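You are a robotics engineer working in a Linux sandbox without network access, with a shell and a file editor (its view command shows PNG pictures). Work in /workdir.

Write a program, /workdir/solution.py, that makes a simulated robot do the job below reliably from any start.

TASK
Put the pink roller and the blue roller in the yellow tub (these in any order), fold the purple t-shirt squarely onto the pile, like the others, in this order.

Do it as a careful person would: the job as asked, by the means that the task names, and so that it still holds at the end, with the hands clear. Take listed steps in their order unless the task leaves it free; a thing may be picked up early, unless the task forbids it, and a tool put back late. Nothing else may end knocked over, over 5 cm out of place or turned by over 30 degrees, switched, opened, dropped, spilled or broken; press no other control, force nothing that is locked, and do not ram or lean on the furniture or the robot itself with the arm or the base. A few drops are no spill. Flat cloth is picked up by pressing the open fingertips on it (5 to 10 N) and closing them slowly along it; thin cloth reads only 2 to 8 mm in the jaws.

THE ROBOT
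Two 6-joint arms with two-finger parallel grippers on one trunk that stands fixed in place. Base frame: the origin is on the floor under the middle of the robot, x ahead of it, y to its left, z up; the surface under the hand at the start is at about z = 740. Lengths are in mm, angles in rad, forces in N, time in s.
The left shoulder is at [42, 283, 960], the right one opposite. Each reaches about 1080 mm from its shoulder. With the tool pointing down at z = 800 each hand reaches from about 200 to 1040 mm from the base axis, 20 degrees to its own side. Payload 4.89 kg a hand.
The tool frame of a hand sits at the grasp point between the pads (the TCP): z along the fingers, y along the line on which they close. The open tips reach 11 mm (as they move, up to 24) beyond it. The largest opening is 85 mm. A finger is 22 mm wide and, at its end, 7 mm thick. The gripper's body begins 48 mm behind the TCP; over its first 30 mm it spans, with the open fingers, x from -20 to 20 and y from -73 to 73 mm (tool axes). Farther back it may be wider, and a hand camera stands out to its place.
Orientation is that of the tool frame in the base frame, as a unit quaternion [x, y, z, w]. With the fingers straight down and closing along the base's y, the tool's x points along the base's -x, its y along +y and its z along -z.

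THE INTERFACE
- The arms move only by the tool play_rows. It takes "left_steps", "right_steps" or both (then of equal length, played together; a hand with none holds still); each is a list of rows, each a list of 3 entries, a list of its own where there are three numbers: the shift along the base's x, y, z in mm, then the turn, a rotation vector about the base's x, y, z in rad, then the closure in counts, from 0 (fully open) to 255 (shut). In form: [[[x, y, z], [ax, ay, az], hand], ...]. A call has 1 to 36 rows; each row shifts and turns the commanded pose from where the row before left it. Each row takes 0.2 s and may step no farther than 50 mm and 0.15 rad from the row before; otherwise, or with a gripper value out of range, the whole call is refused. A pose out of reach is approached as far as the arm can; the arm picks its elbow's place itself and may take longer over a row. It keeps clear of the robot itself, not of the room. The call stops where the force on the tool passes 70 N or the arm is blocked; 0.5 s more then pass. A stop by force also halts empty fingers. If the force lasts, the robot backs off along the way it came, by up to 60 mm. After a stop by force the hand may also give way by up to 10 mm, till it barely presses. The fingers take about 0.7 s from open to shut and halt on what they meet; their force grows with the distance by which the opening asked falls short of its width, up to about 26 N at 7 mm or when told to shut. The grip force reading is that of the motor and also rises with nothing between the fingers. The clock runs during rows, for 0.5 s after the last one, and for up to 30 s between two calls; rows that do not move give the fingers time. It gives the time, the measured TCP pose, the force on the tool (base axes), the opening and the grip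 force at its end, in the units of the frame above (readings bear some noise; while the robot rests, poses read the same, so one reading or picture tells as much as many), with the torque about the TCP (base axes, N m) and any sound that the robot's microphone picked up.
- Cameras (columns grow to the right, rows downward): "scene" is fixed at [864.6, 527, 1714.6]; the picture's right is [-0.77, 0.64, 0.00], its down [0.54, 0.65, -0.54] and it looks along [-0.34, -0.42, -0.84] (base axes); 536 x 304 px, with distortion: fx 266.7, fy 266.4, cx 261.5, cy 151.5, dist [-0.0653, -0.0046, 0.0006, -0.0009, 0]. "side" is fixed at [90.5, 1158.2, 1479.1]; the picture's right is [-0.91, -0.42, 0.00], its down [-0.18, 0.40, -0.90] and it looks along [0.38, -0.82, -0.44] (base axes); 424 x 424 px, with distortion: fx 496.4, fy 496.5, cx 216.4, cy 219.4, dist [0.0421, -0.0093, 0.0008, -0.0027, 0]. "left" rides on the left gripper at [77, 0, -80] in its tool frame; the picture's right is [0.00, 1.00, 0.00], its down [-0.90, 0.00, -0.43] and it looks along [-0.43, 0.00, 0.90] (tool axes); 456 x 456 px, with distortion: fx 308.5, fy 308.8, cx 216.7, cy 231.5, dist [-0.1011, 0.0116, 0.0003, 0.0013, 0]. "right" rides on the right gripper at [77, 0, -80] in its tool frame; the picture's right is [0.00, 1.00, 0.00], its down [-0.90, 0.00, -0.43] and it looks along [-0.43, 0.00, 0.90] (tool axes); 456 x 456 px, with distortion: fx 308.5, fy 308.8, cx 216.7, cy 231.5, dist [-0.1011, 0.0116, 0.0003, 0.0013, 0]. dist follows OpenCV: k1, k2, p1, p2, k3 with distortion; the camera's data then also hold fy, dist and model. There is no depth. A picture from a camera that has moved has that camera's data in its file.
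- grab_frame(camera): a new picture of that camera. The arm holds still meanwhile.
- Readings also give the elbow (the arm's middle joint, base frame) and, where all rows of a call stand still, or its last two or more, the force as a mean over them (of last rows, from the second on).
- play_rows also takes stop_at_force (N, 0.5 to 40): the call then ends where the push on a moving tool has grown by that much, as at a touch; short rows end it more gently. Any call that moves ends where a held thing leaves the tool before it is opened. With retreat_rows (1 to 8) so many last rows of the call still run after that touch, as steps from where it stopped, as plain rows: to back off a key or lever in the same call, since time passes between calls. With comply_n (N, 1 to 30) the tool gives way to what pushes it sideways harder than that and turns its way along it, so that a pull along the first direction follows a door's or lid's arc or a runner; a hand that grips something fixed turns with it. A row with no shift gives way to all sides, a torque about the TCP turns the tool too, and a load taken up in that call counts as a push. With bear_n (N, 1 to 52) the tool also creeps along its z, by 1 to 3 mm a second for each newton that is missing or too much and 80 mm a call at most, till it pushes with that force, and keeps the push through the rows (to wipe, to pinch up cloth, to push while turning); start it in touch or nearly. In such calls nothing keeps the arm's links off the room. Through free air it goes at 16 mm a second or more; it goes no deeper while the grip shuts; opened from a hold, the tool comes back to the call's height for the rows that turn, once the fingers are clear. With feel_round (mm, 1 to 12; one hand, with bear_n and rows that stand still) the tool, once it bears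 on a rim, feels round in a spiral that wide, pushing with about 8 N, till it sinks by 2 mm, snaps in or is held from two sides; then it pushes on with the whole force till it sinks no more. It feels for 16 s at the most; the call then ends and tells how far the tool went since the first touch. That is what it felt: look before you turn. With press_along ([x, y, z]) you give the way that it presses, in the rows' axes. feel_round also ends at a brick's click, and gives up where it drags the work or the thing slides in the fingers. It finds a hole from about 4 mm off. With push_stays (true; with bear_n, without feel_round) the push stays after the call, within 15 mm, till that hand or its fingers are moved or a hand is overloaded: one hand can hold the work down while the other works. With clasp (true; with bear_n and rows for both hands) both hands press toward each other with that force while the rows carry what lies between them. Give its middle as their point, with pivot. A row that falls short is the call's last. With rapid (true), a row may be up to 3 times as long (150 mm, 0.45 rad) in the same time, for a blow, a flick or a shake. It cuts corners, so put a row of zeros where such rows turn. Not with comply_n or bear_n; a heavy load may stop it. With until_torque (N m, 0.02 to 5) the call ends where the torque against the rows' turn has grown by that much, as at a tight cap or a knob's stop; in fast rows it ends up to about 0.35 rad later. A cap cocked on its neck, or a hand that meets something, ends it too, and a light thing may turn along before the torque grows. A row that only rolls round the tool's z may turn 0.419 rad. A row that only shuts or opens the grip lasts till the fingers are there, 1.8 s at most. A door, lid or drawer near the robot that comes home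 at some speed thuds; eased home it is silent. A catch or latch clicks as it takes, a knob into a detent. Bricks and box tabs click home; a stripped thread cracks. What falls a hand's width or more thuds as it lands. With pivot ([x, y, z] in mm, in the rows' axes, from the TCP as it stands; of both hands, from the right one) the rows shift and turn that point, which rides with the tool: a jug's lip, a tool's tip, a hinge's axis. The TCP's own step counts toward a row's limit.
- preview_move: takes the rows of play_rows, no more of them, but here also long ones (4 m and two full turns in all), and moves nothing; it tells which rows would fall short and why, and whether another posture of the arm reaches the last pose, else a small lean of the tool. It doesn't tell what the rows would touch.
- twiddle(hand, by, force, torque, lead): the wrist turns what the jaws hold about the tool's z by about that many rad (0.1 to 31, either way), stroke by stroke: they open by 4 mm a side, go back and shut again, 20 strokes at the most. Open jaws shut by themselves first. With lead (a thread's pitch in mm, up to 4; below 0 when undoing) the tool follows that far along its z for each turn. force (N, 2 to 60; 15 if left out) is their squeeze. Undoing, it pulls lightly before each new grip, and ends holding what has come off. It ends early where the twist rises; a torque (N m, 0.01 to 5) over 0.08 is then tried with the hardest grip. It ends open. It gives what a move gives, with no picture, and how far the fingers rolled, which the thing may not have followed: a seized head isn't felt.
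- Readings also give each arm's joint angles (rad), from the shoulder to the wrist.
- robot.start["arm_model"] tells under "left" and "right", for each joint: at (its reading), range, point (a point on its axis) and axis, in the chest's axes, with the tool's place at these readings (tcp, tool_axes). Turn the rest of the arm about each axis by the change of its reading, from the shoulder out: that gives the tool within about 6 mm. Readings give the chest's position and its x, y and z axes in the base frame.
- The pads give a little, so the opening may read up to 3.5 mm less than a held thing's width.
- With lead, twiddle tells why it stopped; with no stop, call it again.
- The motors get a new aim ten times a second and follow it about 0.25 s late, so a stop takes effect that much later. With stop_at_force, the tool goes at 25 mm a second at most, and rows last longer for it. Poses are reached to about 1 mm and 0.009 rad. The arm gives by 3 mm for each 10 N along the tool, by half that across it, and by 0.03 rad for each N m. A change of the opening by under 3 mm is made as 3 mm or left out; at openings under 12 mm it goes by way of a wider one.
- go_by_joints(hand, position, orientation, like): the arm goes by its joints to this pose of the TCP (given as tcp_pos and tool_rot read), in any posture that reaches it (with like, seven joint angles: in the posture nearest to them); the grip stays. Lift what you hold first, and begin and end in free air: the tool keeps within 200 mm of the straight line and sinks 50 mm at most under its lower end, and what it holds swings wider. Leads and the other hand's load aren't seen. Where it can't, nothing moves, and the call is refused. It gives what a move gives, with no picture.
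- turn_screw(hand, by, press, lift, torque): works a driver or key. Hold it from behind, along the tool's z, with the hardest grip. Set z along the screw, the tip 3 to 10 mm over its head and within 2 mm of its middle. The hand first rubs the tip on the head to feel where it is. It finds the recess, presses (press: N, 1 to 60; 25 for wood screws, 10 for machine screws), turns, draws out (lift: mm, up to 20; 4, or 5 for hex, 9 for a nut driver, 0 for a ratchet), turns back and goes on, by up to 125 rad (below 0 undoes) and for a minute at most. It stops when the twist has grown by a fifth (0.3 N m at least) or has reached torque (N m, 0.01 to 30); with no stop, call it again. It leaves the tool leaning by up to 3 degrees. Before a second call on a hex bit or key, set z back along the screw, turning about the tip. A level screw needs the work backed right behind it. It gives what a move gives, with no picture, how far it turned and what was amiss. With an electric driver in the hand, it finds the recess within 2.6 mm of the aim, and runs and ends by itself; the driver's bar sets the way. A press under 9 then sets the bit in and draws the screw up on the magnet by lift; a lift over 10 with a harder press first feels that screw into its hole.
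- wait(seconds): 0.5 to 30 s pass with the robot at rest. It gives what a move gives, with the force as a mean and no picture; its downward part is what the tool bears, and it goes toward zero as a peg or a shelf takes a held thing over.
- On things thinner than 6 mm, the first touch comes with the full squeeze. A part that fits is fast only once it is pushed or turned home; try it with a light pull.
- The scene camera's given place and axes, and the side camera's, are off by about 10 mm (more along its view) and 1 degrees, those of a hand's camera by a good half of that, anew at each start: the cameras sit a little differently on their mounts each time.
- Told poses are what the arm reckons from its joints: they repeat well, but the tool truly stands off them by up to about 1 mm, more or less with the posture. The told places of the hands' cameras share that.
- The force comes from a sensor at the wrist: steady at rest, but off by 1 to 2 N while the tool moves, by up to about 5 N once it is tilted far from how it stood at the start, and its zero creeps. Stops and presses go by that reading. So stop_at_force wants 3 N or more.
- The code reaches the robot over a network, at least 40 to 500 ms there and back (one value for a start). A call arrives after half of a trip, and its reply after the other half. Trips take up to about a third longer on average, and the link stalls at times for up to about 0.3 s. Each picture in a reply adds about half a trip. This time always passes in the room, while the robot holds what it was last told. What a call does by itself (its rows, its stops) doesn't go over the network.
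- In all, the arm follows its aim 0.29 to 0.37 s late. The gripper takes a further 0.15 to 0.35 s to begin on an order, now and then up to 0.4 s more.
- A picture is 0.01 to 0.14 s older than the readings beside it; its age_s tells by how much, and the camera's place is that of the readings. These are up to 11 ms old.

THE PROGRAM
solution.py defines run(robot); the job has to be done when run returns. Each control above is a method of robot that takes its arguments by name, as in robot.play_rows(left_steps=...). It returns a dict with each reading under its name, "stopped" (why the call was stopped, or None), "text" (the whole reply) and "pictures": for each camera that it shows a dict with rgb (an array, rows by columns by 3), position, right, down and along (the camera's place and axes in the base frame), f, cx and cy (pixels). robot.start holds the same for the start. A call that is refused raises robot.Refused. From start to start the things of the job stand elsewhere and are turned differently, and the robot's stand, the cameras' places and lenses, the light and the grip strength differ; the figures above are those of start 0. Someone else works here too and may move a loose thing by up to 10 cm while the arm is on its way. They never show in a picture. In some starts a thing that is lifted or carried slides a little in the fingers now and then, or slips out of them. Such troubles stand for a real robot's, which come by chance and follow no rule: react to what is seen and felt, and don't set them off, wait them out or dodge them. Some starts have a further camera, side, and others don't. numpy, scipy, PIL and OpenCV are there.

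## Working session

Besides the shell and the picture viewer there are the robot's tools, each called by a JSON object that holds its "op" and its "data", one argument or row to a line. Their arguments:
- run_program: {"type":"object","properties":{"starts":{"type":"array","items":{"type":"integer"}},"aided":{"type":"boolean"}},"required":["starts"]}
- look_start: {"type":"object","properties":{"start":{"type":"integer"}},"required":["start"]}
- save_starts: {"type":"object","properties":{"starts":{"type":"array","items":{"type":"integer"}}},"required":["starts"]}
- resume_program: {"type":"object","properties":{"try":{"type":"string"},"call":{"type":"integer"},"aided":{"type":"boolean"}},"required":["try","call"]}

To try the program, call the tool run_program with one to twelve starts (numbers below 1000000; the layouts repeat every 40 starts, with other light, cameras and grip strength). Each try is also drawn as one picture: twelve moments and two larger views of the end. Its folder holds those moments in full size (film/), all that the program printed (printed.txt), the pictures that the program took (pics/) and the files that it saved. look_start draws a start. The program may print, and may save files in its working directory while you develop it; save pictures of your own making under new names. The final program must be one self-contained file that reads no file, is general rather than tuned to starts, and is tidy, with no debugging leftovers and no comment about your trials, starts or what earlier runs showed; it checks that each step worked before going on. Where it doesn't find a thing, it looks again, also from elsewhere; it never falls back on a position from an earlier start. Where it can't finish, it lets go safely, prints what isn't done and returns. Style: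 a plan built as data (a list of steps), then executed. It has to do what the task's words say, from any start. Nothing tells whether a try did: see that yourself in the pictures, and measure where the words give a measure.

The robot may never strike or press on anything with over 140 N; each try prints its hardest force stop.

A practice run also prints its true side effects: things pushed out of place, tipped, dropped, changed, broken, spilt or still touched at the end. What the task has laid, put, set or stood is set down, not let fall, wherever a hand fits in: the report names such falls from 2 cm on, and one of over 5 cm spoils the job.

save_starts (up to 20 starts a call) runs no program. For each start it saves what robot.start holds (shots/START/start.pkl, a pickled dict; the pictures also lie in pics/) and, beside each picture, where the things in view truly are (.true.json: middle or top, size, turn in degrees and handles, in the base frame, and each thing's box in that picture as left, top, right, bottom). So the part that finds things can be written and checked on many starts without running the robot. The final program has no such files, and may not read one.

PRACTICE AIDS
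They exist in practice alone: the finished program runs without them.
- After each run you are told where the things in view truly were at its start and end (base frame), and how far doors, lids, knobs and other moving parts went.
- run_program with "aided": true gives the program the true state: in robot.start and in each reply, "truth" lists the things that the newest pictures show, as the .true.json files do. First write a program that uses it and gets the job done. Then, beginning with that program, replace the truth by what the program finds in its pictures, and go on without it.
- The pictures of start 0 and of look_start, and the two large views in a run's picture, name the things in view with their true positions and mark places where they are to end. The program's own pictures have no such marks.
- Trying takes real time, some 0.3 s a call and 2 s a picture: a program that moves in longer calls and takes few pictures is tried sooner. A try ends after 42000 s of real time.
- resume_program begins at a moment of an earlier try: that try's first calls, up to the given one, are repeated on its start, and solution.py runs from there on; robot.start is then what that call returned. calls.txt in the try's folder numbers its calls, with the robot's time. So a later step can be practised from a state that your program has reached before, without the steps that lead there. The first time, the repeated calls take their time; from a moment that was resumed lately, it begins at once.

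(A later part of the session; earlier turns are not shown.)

View /workdir/v/a.png

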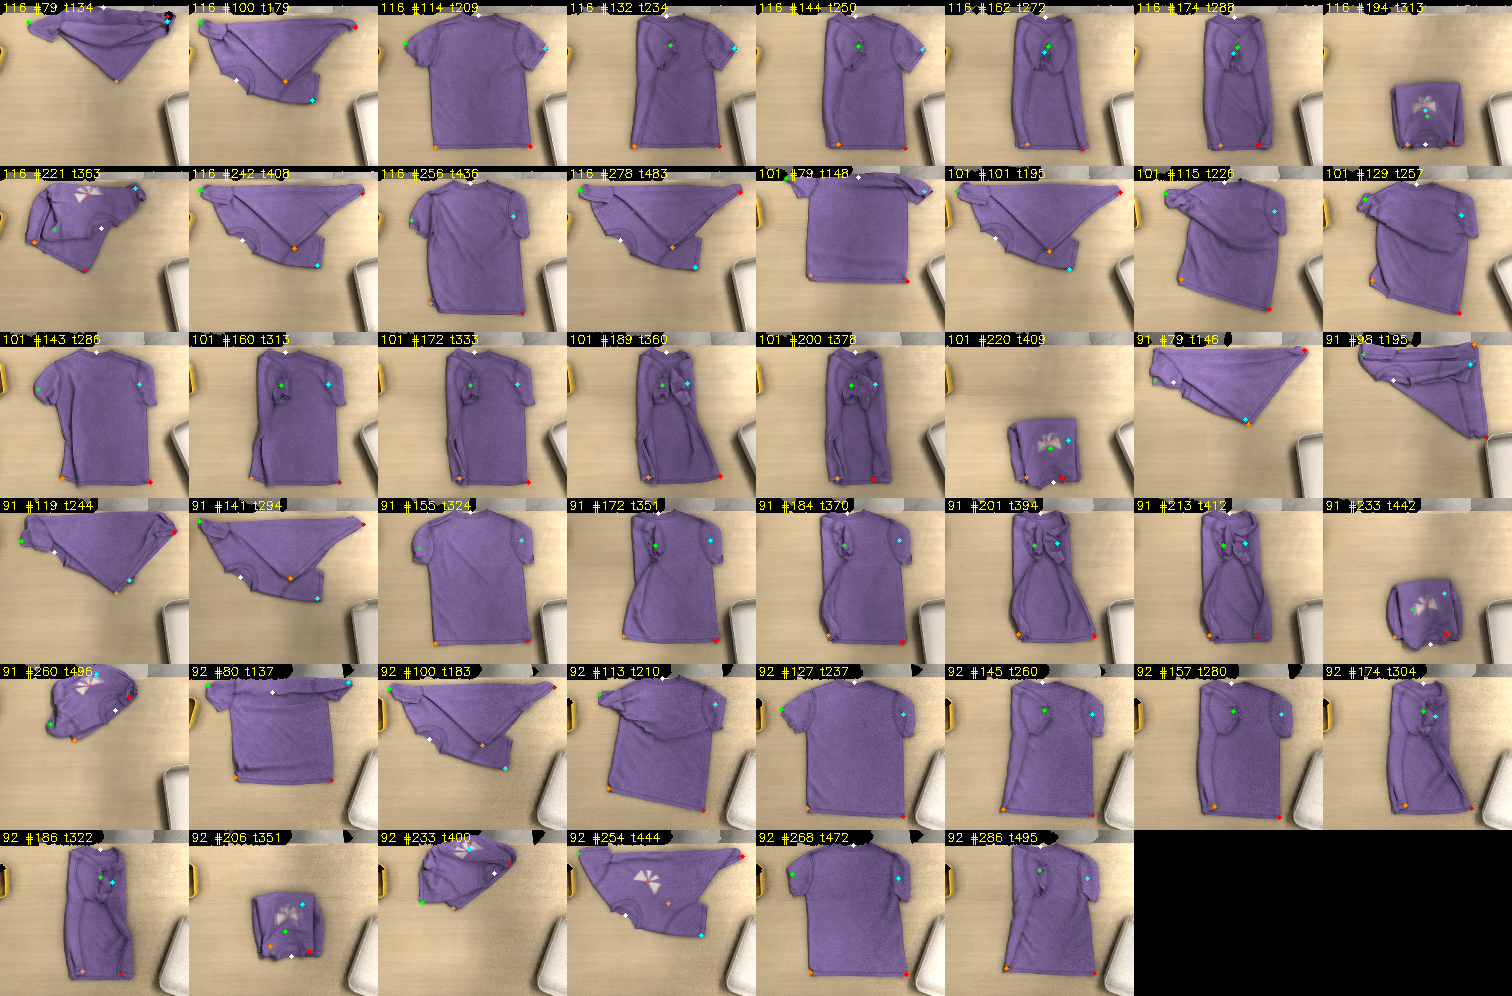

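```bash
cd /workdir && wc -l src/*.py && cat src/p1.py
```

```text
   30 src/dev_head.py
  374 src/p1.py
  274 src/p2.py
  367 src/p3.py
  319 src/p4.py
 1364 total
"""Put two rollers in a tub, then fold a t-shirt onto a pile of folded ones.

Lengths are in mm, angles in rad, all in the base frame. A pose is
[x, y, z, yaw, lean_x, lean_y]: where the shut fingertips are, the turn about
the vertical (0 closes along y), and how far the fingers point away from
straight down toward x and y.
"""
import itertools
from collections import namedtuple

import cv2
import numpy as np
from scipy import ndimage, optimize
from scipy.spatial.transform import Rotation

HANDS = ("left", "right")
SIDE = {"left": 1, "right": -1}
OTHER = {"left": "right", "right": "left"}
QUARTER = np.pi / 2
TABLE_Z = 740.0
FINGER = 23.8                       # shut fingertips beyond the TCP
CAMERA = np.array([77.0, 0.0, -80.0 - FINGER])
POINTING_DOWN = Rotation.from_quat([0, 1, 0, 0])


class Setback(Exception):
    """A step did not work out and is to be tried again."""


class Spoilt(Setback):
    """What earlier steps achieved is lost; the plan says where to take it up again."""


# ---------------------------------------------------------------- geometry

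def unit(v):
    return np.asarray(v, float) / max(np.linalg.norm(v), 1e-9)


def heading(angle):
    return np.array([np.cos(angle), np.sin(angle)])


def angle_of(v):
    return float(np.arctan2(v[1], v[0]))


def turned(points, angle):
    c, s = np.cos(angle), np.sin(angle)
    return np.asarray(points, float) @ np.array([[c, s], [-s, c]])


def nearest_turn(angle, near=0.0, period=np.pi):
    return near + (angle - near + period / 2) % period - period / 2


def pose(xy, height, yaw=0.0, lean=(0.0, 0.0)):
    """A pose with the shut fingertips this high over the table."""
    return np.array([xy[0], xy[1], TABLE_Z + height, yaw, lean[0], lean[1]], float)


def shifted(p, dx=0.0, dy=0.0, dz=0.0):
    return p + np.array([dx, dy, dz, 0, 0, 0])


def rotation_of(p):
    return Rotation.from_rotvec([p[5], -p[4], 0]) * Rotation.from_euler("z", p[3]) * POINTING_DOWN


def along_fingers(p):
    return rotation_of(p).apply([0, 0, 1])


def camera_pose(xy, height, pitch=-0.3, yaw=0.0):
    """The pose that puts the hand's camera there; at pitch -0.44 it looks straight down."""
    p = pose(xy, height, yaw, pitch * heading(yaw))
    p[:3] -= rotation_of(p).apply(CAMERA)
    return p


def tip_shortfall(opening):
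    """How much shorter the fingers are at this opening than when shut."""
    return float(np.interp(opening, [20, 40, 60, 85], [0, 1.7, 5.3, 13.1]))


def shoulder(hand):
    return np.array([60.0, 420.0 * SIDE[hand]])


def wrist_of(hand, p):
    """The wrist as seen from the shoulder, and the direction in which the arm is swung."""
    wrist = p[:3] - (242 + FINGER) * along_fingers(p) - [*shoulder(hand), 960]
    return wrist, angle_of(wrist) + SIDE[hand] * np.arcsin(min(1, 133.3 / np.hypot(*wrist[:2])))


def wrist_axes(hand, p):
    """The direction of the elbow's axis, and that of the short link before the hand."""
    swing = wrist_of(hand, p)[1]
    normal = np.array([-np.sin(swing), np.cos(swing), 0])
    return normal, unit(np.cross(along_fingers(p), normal))


def forearm_end(hand, p):
    """Where the forearm ends, as seen from the shoulder."""
    normal, link = wrist_axes(hand, p)
    joint = wrist_of(hand, p)[0] - 100 * link
    return joint - normal * (joint @ normal)


def roll_of(hand, p):
    """How far the last joint is turned from the middle of its range."""
    x, y, _ = rotation_of(p).inv().apply(wrist_axes(hand, p)[1])
    return abs(nearest_turn(np.arctan2(y, -x), wrist_of(hand, p)[1] - p[3], 2 * np.pi))


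def in_reach(hand, p, span=800.0):
    """Whether the arm can bridge to this pose's wrist without folding onto itself."""
    return np.hypot(*wrist_of(hand, p)[0][:2]) > 310 and np.linalg.norm(forearm_end(hand, p)) < span


def off_wall(p, wall):
    """Whether the right forearm and camera keep clear of a wall at this y."""
    return (shoulder("right")[1] + forearm_end("right", p)[1] > wall + 85
            and p[1] + rotation_of(p).apply(CAMERA)[1] > wall + 30)


def leaned(hand, p, outward=None, most=1.3):
    """The pose with its fingers leaning as far outward, or inward, as reaching it needs."""
    outward = unit(p[:2] - shoulder(hand)) if outward is None else outward
    if np.linalg.norm(p[:2] - shoulder(hand)) < 480:
        outward = -outward
    for amount in np.arange(0, most + 0.01, 0.025):
        q = np.r_[p[:4], p[4:] + amount * outward]
        if in_reach(hand, q) or np.hypot(*q[4:]) > 1.35:
            break
    return q


def with_tips(p, opening):
    """The pose that has the lowest edge of the open fingertips where p has the shut ones."""
    rise = np.abs(rotation_of(p).as_matrix()[2, :2]) @ [11, opening / 2]
    return shifted(p, *(tip_shortfall(opening) * along_fingers(p) + [0, 0, rise]))


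def view_of(hand, xy, height):
    """A pose, as nearly overhead as reach allows, whose picture has xy in its clear middle."""
    for pitch in np.arange(-0.17, 0.8, 0.04):
        p = camera_pose((xy[0] - height * np.tan(pitch + 0.17), xy[1]), height, pitch)
        if in_reach(hand, p):
            break
    return p


def raised(hand, p, height):
    """The pose, taken up to this height if it is lower."""
    return leaned(hand, shifted(p, dz=max(0.0, TABLE_Z + height - p[2])))


def each(make, hands=HANDS):
    return {hand: make(hand) for hand in hands}


# ---------------------------------------------------------------- pictures

UNKNOWN, WOOD, PURPLE, PINK, BLUE, YELLOW, GREEN, PALE = range(8)


class Eye:
    """What has been learnt about one hand camera: its colour cast and its seat on the mount."""

    def __init__(self):
        self.wood = []
        self.offset = np.zeros(6)

    def colours(self, rgb):
        """A colour name for each pixel, from its tint relative to the table's wood."""
        light = np.log(cv2.GaussianBlur(rgb.astype(np.float32), (0, 0), 1.0) + 2)
        red, blue = light[..., 0] - light[..., 1], light[..., 2] - light[..., 1]
        bright = light.max(2)
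        woody = (red - blue > 0.17) & (red - blue < 0.65) & (blue < -0.05) & (bright > 3.8)
        if woody.mean() > 0.15 or not self.wood:
            self.wood.append([np.median(a[woody]) for a in (red, blue, bright)])
        red0, blue0, bright0 = np.median(self.wood, axis=0)
        red, blue = red - red0, blue - blue0
        rules = [(bright < bright0 - 1.35, UNKNOWN),
                 (blue < -0.35, YELLOW),
                 ((blue > 0.33) & (red > -0.08) & (red < 0.6 * blue - 0.1), PURPLE),
                 ((blue > 0.3) & (red < -0.13), BLUE),
                 ((blue > 0.15) & (red > 0.11), PINK),
                 ((blue < 0.17) & (red < -0.16), GREEN),
                 ((blue < 0.085) & (abs(red) < 0.09), WOOD),
                 (bright > bright0 - 0.6, PALE)]
        return np.select(*zip(*rules), UNKNOWN)

    def calibrate(self, pictures):
        """Find the offset with which the rays to the same spots in several pictures meet."""
        features = [p.features() for p in pictures]
        pairs = [(i, j, features[i][0][best.queryIdx], features[j][0][best.trainIdx])
                 for i, j in itertools.combinations(range(len(pictures)), 2)
                 if min(len(features[i][0]), len(features[j][0])) > 1
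                 for best, second in cv2.BFMatcher().knnMatch(features[i][1], features[j][1], k=2)
                 if best.distance < 0.8 * second.distance]
        if len(pairs) < 12:
            return
        first, second, ray1, ray2 = map(np.array, zip(*pairs))
        scale = np.repeat([5.0, 0.009], 3)

        def misses(x):
            origins, axes = map(np.array, zip(*[p.mounted(x * scale) for p in pictures]))
            a = np.einsum("nij,nj->ni", axes[first], ray1)
            b = np.einsum("nij,nj->ni", axes[second], ray2)
            base, normal = origins[second] - origins[first], np.cross(a, b)
            spread = np.linalg.norm(normal, axis=1) + 1e-9
            along = [(np.cross(base, r) * normal).sum(1) / spread ** 2 for r in (b, a)]
            gap = (base * normal).sum(1) / spread / np.hypot(*along) * pictures[0].focal[0]
            return gap, origins[first, 2] + along[0] * a[:, 2] - TABLE_Z, spread

        x = np.zeros(6)
        gap, height, spread = misses(x)
        usable = (abs(gap) < 10) & (height > -40) & (height < 110) & (spread > 0.1)
        for noise in (3.0, 1.0, 0.5):
            x = optimize.least_squares(lambda x: np.r_[misses(x)[0][usable] / noise, 0.6 * x],
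                                       x, loss="cauchy").x
        self.offset = x * scale
        note("calibrated", x, usable.sum())


class Picture:
    """A hand camera's picture with its colours and its geometry."""

    def __init__(self, shot, eye):
        self.eye, self.rgb = eye, np.asarray(shot["rgb"])
        self.told_origin = np.asarray(shot["position"], float)
        self.told_axes = np.stack([shot["right"], shot["down"], shot["along"]], 1)
        self.focal = np.array([shot["f"], shot.get("fy", shot["f"])])
        self.middle = np.array([shot["cx"], shot["cy"]])
        self.distortion = np.asarray(shot.get("dist", np.zeros(5)), float)
        self.colour = eye.colours(self.rgb)

    def mounted(self, offset=None):
        offset = self.eye.offset if offset is None else offset
        return (self.told_origin + self.told_axes @ offset[:3],
                self.told_axes @ Rotation.from_rotvec(offset[3:]).as_matrix())

    def own_rays(self, pixels):
        plain = (np.asarray(pixels, float).reshape(-1, 1, 2) - self.middle) / self.focal
        plain = cv2.undistortPoints(plain, np.eye(3), self.distortion).reshape(-1, 2)
        rays = np.c_[plain, np.ones(len(plain))]
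        return rays / np.linalg.norm(rays, axis=1, keepdims=True)

    def places(self, mask, height):
        """Where the masked pixels lie if they are this high over the table."""
        if not mask.any():
            return np.zeros((0, 2))
        origin, axes = self.mounted()
        rays = self.own_rays(np.argwhere(mask)[:, ::-1]) @ axes.T
        return origin[:2] + rays[:, :2] * (TABLE_Z + height - origin[2]) / np.minimum(rays[:, 2:], -0.05)

    def pixels(self, xy, height):
        origin, axes = self.mounted()
        seen = (np.concatenate([xy, np.full_like(xy[..., :1], TABLE_Z + height)], -1) - origin) @ axes
        plain = np.clip(seen[..., :2] / np.maximum(seen[..., 2:], 1.0), -1.2, 1.2)
        r2 = (plain ** 2).sum(-1, keepdims=True)
        return plain * (1 + self.distortion[0] * r2 + self.distortion[1] * r2 ** 2) * self.focal + self.middle

    def mask(self, *colours):
        return np.isin(self.colour, colours)

    def blobs(self, *colours, least=60):
        """The connected patches of these colours, the largest first."""
        mask = ndimage.binary_closing(np.pad(self.mask(*colours), 3, mode="edge"), iterations=2)
        labels, _ = ndimage.label(ndimage.binary_opening(mask, iterations=1)[3:-3, 3:-3])
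        sizes = np.bincount(labels.ravel())[1:]
        return [ndimage.binary_fill_holes(labels == i + 1) for i in np.argsort(-sizes)[:6] if sizes[i] >= least]

    def outline(self, blob):
        """The blob's edge pixels, as far as it stands against the table."""
        table = ndimage.binary_opening(self.mask(WOOD), iterations=3)
        edge = blob & ~ndimage.binary_erosion(blob, border_value=1)
        return edge & ndimage.binary_dilation(table, iterations=7)

    def features(self):
        grey = cv2.cvtColor(self.rgb, cv2.COLOR_RGB2GRAY)
        grey = np.clip(grey * (190 / np.percentile(grey, 90)), 0, 255).astype(np.uint8)
        clear = np.ones(grey.shape, np.uint8)
        clear[265:, :175] = clear[265:, 285:] = clear[425:] = 0      # the fingers
        sift = cv2.SIFT_create(600, contrastThreshold=0.012, enable_precise_upscale=True)
        points, descriptors = sift.detectAndCompute(grey, clear)
        return (self.own_rays([p.pt for p in points]) if points else []), descriptors


# ---------------------------------------------------------------- the arms

class Rig:
    """Moves the hands through poses and keeps track of what they were last told."""

    def __init__(self, robot):
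        self.robot, self.reading = robot, robot.start
        self.eyes = each(lambda hand: Eye())
        self.aim = each(self.measured)
        self.jaws = each(self.opening)

    def measured(self, hand, near=0.0):
        turn = Rotation.from_quat(self.reading[hand + "_tool_rot"])
        axis = turn.apply([0, 0, 1])
        lean = unit(axis[:2]) * np.arctan2(np.hypot(*axis[:2]), -axis[2])
        upright = Rotation.from_rotvec([lean[1], -lean[0], 0]).inv() * turn * POINTING_DOWN.inv()
        yaw = nearest_turn(upright.as_rotvec()[2], near, 2 * np.pi)
        return np.r_[self.reading[hand + "_tcp_pos"] + FINGER * axis, yaw, lean]

    def opening(self, hand):
        return self.reading[hand + "_opening"]

    def force(self, hand):
        return np.array(self.reading[hand + "_ft_force"], float)

    def look(self, hand):
        return Picture(self.robot.grab_frame(camera=hand)["pictures"][hand], self.eyes[hand])

    def rows(self, legs, hands):
        """Cut straight legs into rows; gives each hand's rows and the poses they lead to."""
        rows, poses = each(lambda hand: [], hands), each(lambda hand: [self.aim[hand]], hands)
        jaws = dict(self.jaws)
        for leg in legs:
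            jaws.update(leg.get("jaws", {}))
            change = each(lambda hand: leg.get(hand, poses[hand][-1]) - poses[hand][-1], hands)
            need = max(max(np.linalg.norm(c[:3]) / leg.get("step", 46), np.linalg.norm(c[3:]) / 0.135)
                       for c in change.values())
            count = max(leg.get("rows", 1), int(np.ceil(need - 1e-6)))
            for hand, _ in itertools.product(hands, range(count)):
                a = poses[hand][-1]
                b = a + change[hand] / count
                shift = b[:3] - a[:3] - FINGER * (along_fingers(b) - along_fingers(a))
                turn = (rotation_of(b) * rotation_of(a).inv()).as_rotvec()
                closure = int(np.clip(round(255 * (1 - jaws[hand] / 85)), 0, 255))
                rows[hand].append([shift.tolist(), turn.tolist(), closure])
                poses[hand].append(b)
        return rows, poses

    def attempt(self, *legs, **options):
        """Move through the legs; gives None, or why the move ended early.

        A leg maps hands to poses; "jaws" maps hands to openings, "step" is the
        longest row and "rows" the least number of them.
        """
        hands = [h for h in HANDS if any(h in leg or h in leg.get("jaws", {}) for leg in legs)]
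        rows, poses = self.rows(legs, hands)
        for first in range(0, len(rows[hands[0]]), 36):
            part = each(lambda hand: rows[hand][first:first + 36], hands)
            self.reading = self.robot.play_rows(**{h + "_steps": part[h] for h in hands}, **options)
            why = self.reading["stopped"] or ("out of reach" if "out of reach" in self.reading["text"] else None)
            for hand in hands:
                told = poses[hand][first + len(part[hand])]
                there = self.measured(hand, told[3] if not why else (told[3] + self.aim[hand][3]) / 2)
                slack = 3 + 0.35 * np.linalg.norm(self.force(hand))
                astray = why or np.linalg.norm(there[:3] - told[:3]) > slack
                self.aim[hand] = there if astray else told
                closures = [row[2] for row in part[hand]]
                ordered = 85 * (1 - closures[-1] / 255)
                if not why or len(set(closures)) == 1:
                    self.jaws[hand] = ordered
            if why:
                return why
        return None

    def go(self, *legs, **options):
        why = self.attempt(*legs, **options)
        if why:
            raise Setback("the move ended early: " + why)

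    def holds(self, hand):
        return self.jaws[hand] < 1 and self.opening(hand) > 0.8
```

```bash
cd /workdir && cat src/p3.py
```

```text
# ---------------------------------------------------------------- handling cloth

PINCH_FORCE = 6.5
CELL = 2.0


class Cloth:
    """A map of the table from above that tells where the shirt lies and where it does not."""

    def __init__(self, pictures, low, high, height=4):
        self.low = np.asarray(low, float)
        grid = np.stack(np.meshgrid(*[np.arange(a, b, CELL) for a, b in zip(low, high)], indexing="ij"), -1)
        self.grid = grid
        votes = np.zeros(grid.shape[:2] + (3,), np.float32)
        for picture in pictures:
            purple = picture.mask(PURPLE)
            cloth = ndimage.binary_fill_holes(purple)
            motif = cloth & picture.mask(PALE, PINK, WOOD)
            bare = ndimage.binary_dilation(picture.mask(WOOD, YELLOW, PINK, GREEN), iterations=2) & ~cloth
            bare |= ndimage.binary_opening(picture.mask(PALE), iterations=5) & ~cloth
            at = picture.pixels(grid, height).astype(np.float32)
            seen = cv2.remap(np.dstack([cloth, bare, motif]).astype(np.float32), at[..., 0], at[..., 1], cv2.INTER_LINEAR)
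            away = ((grid - picture.mounted()[0][:2]) ** 2).sum(-1, keepdims=True)
            votes += seen / (1 + away / 250 ** 2) ** 2
        total = votes[..., 0] + votes[..., 1]
        self.known = total > 0.02
        labels, count = ndimage.label(ndimage.binary_opening(self.known & (votes[..., 0] > votes[..., 1])))
        self.mask = labels == 1 + np.argmax(np.bincount(labels.ravel(), minlength=2)[1:])
        self.motif = self.mask & (votes[..., 2] > 0.4 * total)
        self.points = grid[self.mask]
        self.area = len(self.points) * CELL ** 2
        self.depth = CELL * (ndimage.distance_transform_edt(self.mask) - ndimage.distance_transform_edt(~self.mask))

    def inside(self, xy):
        """How far points lie inside the shirt's outline."""
        at = (np.asarray(xy, float).reshape(-1, 2) - self.low) / CELL
        return ndimage.map_coordinates(self.depth, at.T, order=1, mode="nearest").reshape(np.shape(xy)[:-1])

    def inward(self, xy, radius=55):
        """The way from a point on the outline into the cloth."""
        return unit(self.points[np.linalg.norm(self.points - xy, axis=1) < radius].mean(0) - xy)


def cloth_in(job, pictures, height=4):
    cloth = Cloth(pictures, (job.edge - 60, job.middle - 640), (job.edge + 700, job.middle + 560), height)
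    if cloth.area < 4000:
        raise Spoilt("the shirt is not to be seen on the table")
    return cloth


def look_at_shirt(job, distances=(130, 390), height=4):
    """Map the shirt with both cameras."""
    rig, pictures = job.rig, []
    legs = [each(lambda hand: raised(hand, rig.aim[hand], 110))]
    for ahead in distances:
        views = each(lambda hand: view_of(hand, (job.edge + ahead, job.middle + 140 * SIDE[hand]), 460))
        rig.go(*legs, {**views, "jaws": each(lambda hand: 85)})
        pictures += [rig.look(hand) for hand in HANDS]
        legs = []
    note("LOOKED", len(pictures), job.edge, job.middle)
    return cloth_in(job, pictures, height)


def pinch_pose(hand, xy, closing, near=None):
    """A pose on the table that closes along this direction, or as nearly as reach allows.

    It leans only across the line of closing, so that both fingertips touch.
    """
    near = -0.5 * SIDE[hand] if near is None else near
    for centre in (near, -2.4 * SIDE[hand]):
        for turn in sorted(np.arange(-1.5, 1.6, 0.15), key=abs):
            yaw = nearest_turn(angle_of(closing) - QUARTER + turn, centre)
            camera_under = heading(yaw) @ (xy - shoulder(hand)) > 0
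            p = leaned(hand, pose(xy, 0, yaw), heading(yaw) * (1 if camera_under else -1), 0.5 if camera_under else 0.85)
            if in_reach(hand, p) and roll_of(hand, p) < 2.85:
                return p
    return None


def pinch(job, spots, opening=40, other_rests=True):
    """Press the open fingertips on the cloth and close them along it."""
    rig = job.rig
    if any(spot is None for spot in spots.values()):
        raise Spoilt("the cloth is out of reach")
    floor = max(PILE_HEIGHT if outside(job.pile, spot[:2]) < 5 else 0 for spot in spots.values())

    def tips_at(height):
        return each(lambda h: with_tips(shifted(spots[h], dz=floor + height), opening), spots)

    aside = each(job.rest, [h for h in HANDS if h not in spots and other_rests])
    rig.go({**aside, **each(lambda h: raised(h, spots[h], floor + 110), spots), "jaws": each(lambda h: opening, spots)},
           tips_at(24))
    zero = each(lambda h: rig.force(h)[2], spots)
    rig.attempt(tips_at(3), stop_at_force=12)
    for _ in range(7):
        push = each(lambda h: rig.force(h)[2] - zero[h], spots)
        deeper = each(lambda h: shifted(rig.aim[h], dz=-np.clip(0.3 * (PINCH_FORCE - push[h]), -4, 3)
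                                        - (1.0 if push[h] < 1.5 else 0.0)), spots)
        if all(2 < force < 14 for force in push.values()):
            break
        rig.go(deeper)
    else:
        raise Setback("the fingers do not bear on the cloth")
    rise = 0.6 * tip_shortfall(opening)
    rig.go(deeper, {**each(lambda h: shifted(deeper[h], dz=rise), spots), "jaws": each(lambda h: 0, spots)})
    check_hold(rig, spots)


def pinch_pair(job, points, closing, opening=40):
    """Pinch with both hands, their cameras turned away from each other."""
    turn = angle_of(points["left"] - points["right"]) - QUARTER
    pinch(job, each(lambda h: pinch_pose(h, points[h], closing, turn - QUARTER * SIDE[h])), opening)


def check_hold(rig, hands):
    for hand in hands:
        if not rig.holds(hand):
            raise Setback(f"the {hand} hand has no cloth")


def let_go(job):
    """Set down whatever the hands hold, open them and take them up."""
    rig = job.rig
    holders = [hand for hand in HANDS if rig.holds(hand)]
    for hand in holders:
        now = rig.aim[hand]
        if now[2] > TABLE_Z + 130 and rig.opening(hand) < 25:
            over = np.array([job.edge + 200, job.middle + 110 * SIDE[hand] * (len(holders) - 1)])
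            rig.attempt({hand: leaned(hand, pose(over + [60, 0], now[2] - TABLE_Z, now[3])),
                         **each(job.rest, [h for h in HANDS if h not in holders])})
            rig.attempt({hand: leaned(hand, pose(over, 110, now[3]))})
        if rig.aim[hand][2] > TABLE_Z + 25:
            low = 4 if rig.opening(hand) > 25 else 25
            rig.attempt({hand: np.r_[rig.aim[hand][:2], TABLE_Z + low, rig.aim[hand][3:]]}, stop_at_force=5)
    rig.attempt({"jaws": each(lambda hand: max(rig.jaws[hand], 45))})
    rig.attempt(each(lambda hand: raised(hand, rig.aim[hand], 130)))


# ---------------------------------------------------------------- spreading the shirt out

Frame = namedtuple("Frame", "origin down")      # the collar's middle and the way to the hem
# Half of the shirt's top edge as (across, down) from the collar's middle, and its play.
NECK = np.array([(0, 15), (20, 13), (38, 8), (50, 3), (57, 1), (63, 7), (70, 14), (85, 19), (105, 26), (125, 32)], float)
NECK_PLAY = np.array([6, 6, 5, 4, 3, 3, 3, 5, 8, 12], float)
CHEST = np.array([(0, 50), (60, 55), (100, 70), (0, 95), (60, 105)], float)
SHIRT_LENGTH, SHIRT_WIDTH, SHIRT_DIAGONAL = 475, 340, 570


def mirrored(points):
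    return np.vstack([points, points * [-1, 1]])


def place(frame, uv):
    """The place on the table of a point given across and down the shirt."""
    uv = np.asarray(uv, float)
    return frame.origin + uv[..., :1] * turned(frame.down, QUARTER) + uv[..., 1:] * frame.down


def on_shirt(frame, points):
    return turned(points - frame.origin, -angle_of(frame.down))[..., ::-1]


def find_collar(cloth):
    """The frame of the stretch of outline that looks most like the collar, or None."""
    rim = max(cv2.findContours(cloth.mask.astype(np.uint8), cv2.RETR_EXTERNAL, cv2.CHAIN_APPROX_NONE)[0], key=len)
    rim = cloth.grid[rim[:, 0, 1], rim[:, 0, 0]]
    first = np.repeat(rim, 40, axis=0)
    second = rim[(np.arange(len(rim))[:, None] + np.arange(36, 76)).ravel() % len(rim)]
    chord = np.linalg.norm(second - first, axis=1)
    fits = (chord > 98) & (chord < 130)
    if cloth.area < 75000 or not fits.any():
        return None
    origin, chord = (first + second)[fits] / 2, chord[fits]
    down = turned((second - first)[fits] / chord[:, None], QUARTER)
    frames = Frame(origin[:, None], down[:, None])
    neck = mirrored(NECK)
    wider = (chord[:, None, None] / 2 - 57) * np.clip(neck[:, :1] / 57, -1, 1) * [1, 0]
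    miss = cloth.inside(place(frames, neck + wider)) / np.tile(NECK_PLAY, 2)
    bare = np.maximum(0, 10 - cloth.inside(place(frames, mirrored(CHEST)))) / 10
    cost = np.minimum(miss ** 2, 9).mean(1) + np.minimum(bare, 2).mean(1)
    best = np.argmin(cost)
    note("collar", origin[best], down[best], cost[best], "area", cloth.area)
    return Frame(origin[best], down[best]) if cost[best] < 1.9 else None


def covered(cloth, frame, half, top, bottom):
    """The share of this part of the frame that has cloth on it."""
    uv = np.stack(np.meshgrid(np.arange(-half, half + 1, 5), np.arange(top, bottom + 1, 5)), -1)
    return float((cloth.inside(place(frame, uv)) > 0).mean())


def lie_of(cloth, collar):
    """Frame and length of a shirt that lies open, and its flaw: below 1 it is fit for folding."""
    uv = on_shirt(collar, cloth.points)
    lower = uv[:, 1] > 330
    if not lower.any():
        return collar, 0.0, np.inf
    ends = [cloth.points[lower][np.argmax(uv[lower] @ [side, 1])] for side in (1, -1)]
    axis, hem = np.mean(ends, axis=0) - collar.origin, ends[0] - ends[1]
    frame, length = Frame(collar.origin, unit(axis)), np.linalg.norm(axis)
    uv = on_shirt(frame, cloth.points)
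    flaws = [(SHIRT_LENGTH - length) / 22,
             (SHIRT_WIDTH - np.linalg.norm(hem)) / 28,
             abs(unit(hem) @ frame.down) / 0.09,
             abs(turned(collar.down, QUARTER) @ frame.down) / 0.15,
             (1 - covered(cloth, frame, 150, 60, length - 15)) / 0.025,
             (SHIRT_WIDTH / 2 + 90 - min(uv[:, 0].max(), -uv[:, 0].min())) / 70]
    note("lie", frame, length, np.array(flaws), "motif", cloth.motif.sum() * CELL ** 2)
    return frame, length, max(flaws)


def shoulder_points(cloth, collar, widest):
    """Points just inside both shoulders, as far apart as they lie in the open."""
    uv = on_shirt(collar, cloth.points)
    for across in range(widest, 80, -15):
        tops = [uv[(abs(uv[:, 0] - side * across) < 3) & (uv[:, 1] < 120), 1] for side in (1, -1)]
        if all(len(top) and abs(top.min() - across / 3.8) < 18 for top in tops):
            points = [place(collar, (side * across, top.min() + 10)) for side, top in zip((1, -1), tops)]
            if all(cloth.inside(point + 20 * collar.down) > 12 for point in points):
                return dict(zip(HANDS, sorted(points, key=lambda p: -p[1])))
    return None


def free_corner(job, cloth, farthest):
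    """A point to take the shirt by: its most pointed corner, or the one farthest from the robot."""
    hull = cv2.convexHull(cloth.points.astype(np.float32))[:, 0].astype(float)
    hull = hull[(outside(job.tub, hull) > 20) & (outside(job.basket, hull) > 20) & (hull[:, 0] > job.edge - 10)]
    if not len(hull):
        raise Spoilt("no corner of the shirt lies free")
    bulk = np.array([(np.linalg.norm(cloth.points - p, axis=1) < 60).mean() * cloth.area for p in hull])
    return hull[np.argmin(bulk - (25 * hull[:, 0] if farthest else 0))]


def pinch_corner(job, hand, cloth, corner, other_rests=True):
    inward = cloth.inward(corner)
    point = corner + 20 * inward
    point[0] = max(point[0], job.edge + 24)
    note("corner", hand, corner, inward)
    pinch(job, {hand: pinch_pose(hand, point, inward, -0.2 * SIDE[hand])}, other_rests=other_rests)


def trail(job, hand, length, height):
    """Let the shirt hang from one hand and draw it out, so that its lowest corner lies alone."""
    rig = job.rig
    tail = np.array([job.edge + 220 + 60 * SIDE[hand], job.middle - 180 * SIDE[hand]])
    end = tail + unit([-0.3 * SIDE[hand], SIDE[hand]]) * (length + 40 - height)
    now, yaw = rig.aim[hand], -0.3 * SIDE[hand]
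    rig.go({hand: leaned(hand, shifted(now, dz=0.45 * length)), OTHER[hand]: job.rest(OTHER[hand])},
           {hand: leaned(hand, pose((now[:2] + tail) / 2, length + 30, yaw))},
           {hand: leaned(hand, pose(tail, length + 15, yaw)), "step": 36},
           {hand: leaned(hand, pose(end, height, yaw)), "step": 40})
    check_hold(rig, [hand])
    return tail, end


def catch_tail(job, hand, tail, head, other_rests):
    """Pinch the corner of the drawn-out shirt that lies farthest from its head."""
    cloth = cloth_in(job, [job.look_down(hand, tail + 20 * unit(tail - head))])
    points = cloth.points[(cloth.points - head) @ unit(tail - head) > (0 if other_rests else 190)]
    if not len(points):
        raise Setback("the shirt has no tail")
    pinch_corner(job, hand, cloth, points[np.argmax(np.linalg.norm(points - head, axis=1))], other_rests)


def lay(job, near, span, drop=440):
    """Hang the shirt taut between both hands and lay it out toward the robot."""
    rig = job.rig
    between = rig.aim["left"][:3] - rig.aim["right"][:3]
    yaw = each(lambda h: rig.aim[h][3] - angle_of(between) + QUARTER)

    def both(ahead, width, height, lean=0.0):
        return each(lambda h: leaned(h, pose((job.edge + ahead, job.middle + SIDE[h] * width / 2), height, yaw[h], (lean, 0))))

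    width = min(np.linalg.norm(between), span) - 15
    rig.go(each(lambda h: leaned(h, shifted(rig.aim[h], dz=60))), both(340, width, drop + 40, 0.2))
    check_hold(rig, HANDS)
    taut = rig.attempt(each(lambda h: shifted(rig.aim[h], dy=SIDE[h] * (span + 15 - width) / 2)), stop_at_force=3)
    check_hold(rig, HANDS)
    width = rig.aim["left"][1] - rig.aim["right"][1] - (5 if taut else 0)
    note("width", width, bool(taut))
    path = [{**both(near + (drop + 10) * f, width, 11 + (drop - 3) * f, 0.3 * f), "step": 40} for f in (1, 0.66, 0.33, 0)]
    rig.go(*path)
    check_hold(rig, HANDS)
    rig.go({"jaws": each(lambda h: 40)}, each(lambda h: leaned(h, shifted(rig.aim[h], dx=-20, dz=60))))


def open_from_corner(job, hand):
    """With one corner in this hand, take the opposite one too and lay the shirt out between them."""
    catch_tail(job, OTHER[hand], *trail(job, hand, SHIRT_DIAGONAL, 160), other_rests=False)
    lay(job, 50, SHIRT_DIAGONAL + 10)


def choose_middle(job):
    """The shirt is worked on between the tub and the basket, as near the robot's middle as may be."""
    low = corners(job.tub)[:, 1].max() + 300
    high = corners(job.basket)[:, 1].min() - 215
    job.middle = float(np.clip(0, low, high)) if low < high else (low + high) / 2
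    note("middle", job.middle, low, high)


def grab_heap(job, heap):
    """Take a handful of the crumpled shirt with the left hand."""
    rig = job.rig
    spot = pinch_pose("left", heap, np.array([0, 1.0]))
    if spot is not None and outside(job.basket, heap) < -60:
        rig.go({"left": raised("left", spot, 130), "right": job.rest("right")}, {"left": shifted(spot, dz=22), "step": 30})
        rig.go({"jaws": {"left": 0}})
        if rig.holds("left"):
            return
    pinch(job, {"left": spot}, 60)


def take_out(job):
    """Bring the crumpled shirt to the free part of the table and open it out a first time."""
    rig = job.rig
    heap = job.find_heap(job.basket.centre if job.frame is None else (job.edge + 280, job.middle))
    choose_middle(job)
    grab_heap(job, heap)
    if np.linalg.norm(job.pile.centre - job.pile_home.centre) > 45:
        aside = np.array([job.edge + 110, job.middle + 150])
        rig.go({"left": leaned("left", shifted(rig.aim["left"], dz=400))}, {"left": leaned("left", pose(aside, 400))},
               {"left": leaned("left", pose(aside, 70))})
        let_go(job)
        return_pile(job, loaded=False)
        grab_heap(job, job.find_heap(aside))
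    tail, head = trail(job, "left", 370, 70)
    rig.go({"jaws": {"left": 60}})
    catch_tail(job, "left", tail, head, other_rests=True)
    open_from_corner(job, "left")


def spread_out(job):
    """Go on until the shirt lies flat on its front, with its collar toward the robot."""
    shoulder_lays = blind_tries = 0
    for _ in range(14):
        cloth = look_at_shirt(job)
        if outside(job.basket, cloth.points.mean(0)) < 0:
            raise Spoilt("the shirt lies in the basket")
        collar = find_collar(cloth)
        points = collar and shoulder_points(cloth, collar, (140, 140, 110)[shoulder_lays % 3])
        if not points or shoulder_lays > 4:
            corner = free_corner(job, cloth, (cloth.area > 78000) != (blind_tries % 3 == 2))
            hand = "left" if corner[1] > (cloth.points[:, 1].min() + cloth.points[:, 1].max()) / 2 else "right"
            pinch_corner(job, hand, cloth, corner)
            open_from_corner(job, hand)
            shoulder_lays, blind_tries = 0, blind_tries + 1
            continue
        frame, length, flaw = lie_of(cloth, collar)
        collar_near = collar.down[0] > 0.9
        if collar_near and cloth.motif.sum() * CELL ** 2 > 500:
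            # It lies on its back: the hands have to change sides.
            hand = "right" if job.middle < 0 else "left"
            pinch(job, {hand: pinch_pose(hand, points[OTHER[hand]], collar.down)})
            open_from_corner(job, hand)
            shoulder_lays = 0
            continue
        in_place = frame.down[0] > 0.985 and abs(place(frame, (0, length / 2))[1] - job.middle) < 30 \
            and -25 < frame.origin[0] - job.edge < 50
        if in_place and flaw < 1 + 0.25 * max(0, shoulder_lays - 1):
            job.frame, job.length = frame, length
            return
        pinch_pair(job, points, collar.down)
        lay(job, float(np.interp(job.edge, [450, 550], [62, 40])), np.linalg.norm(points["left"] - points["right"]) + 25)
        shoulder_lays += 1
    raise Setback("the shirt does not come to lie flat")
```

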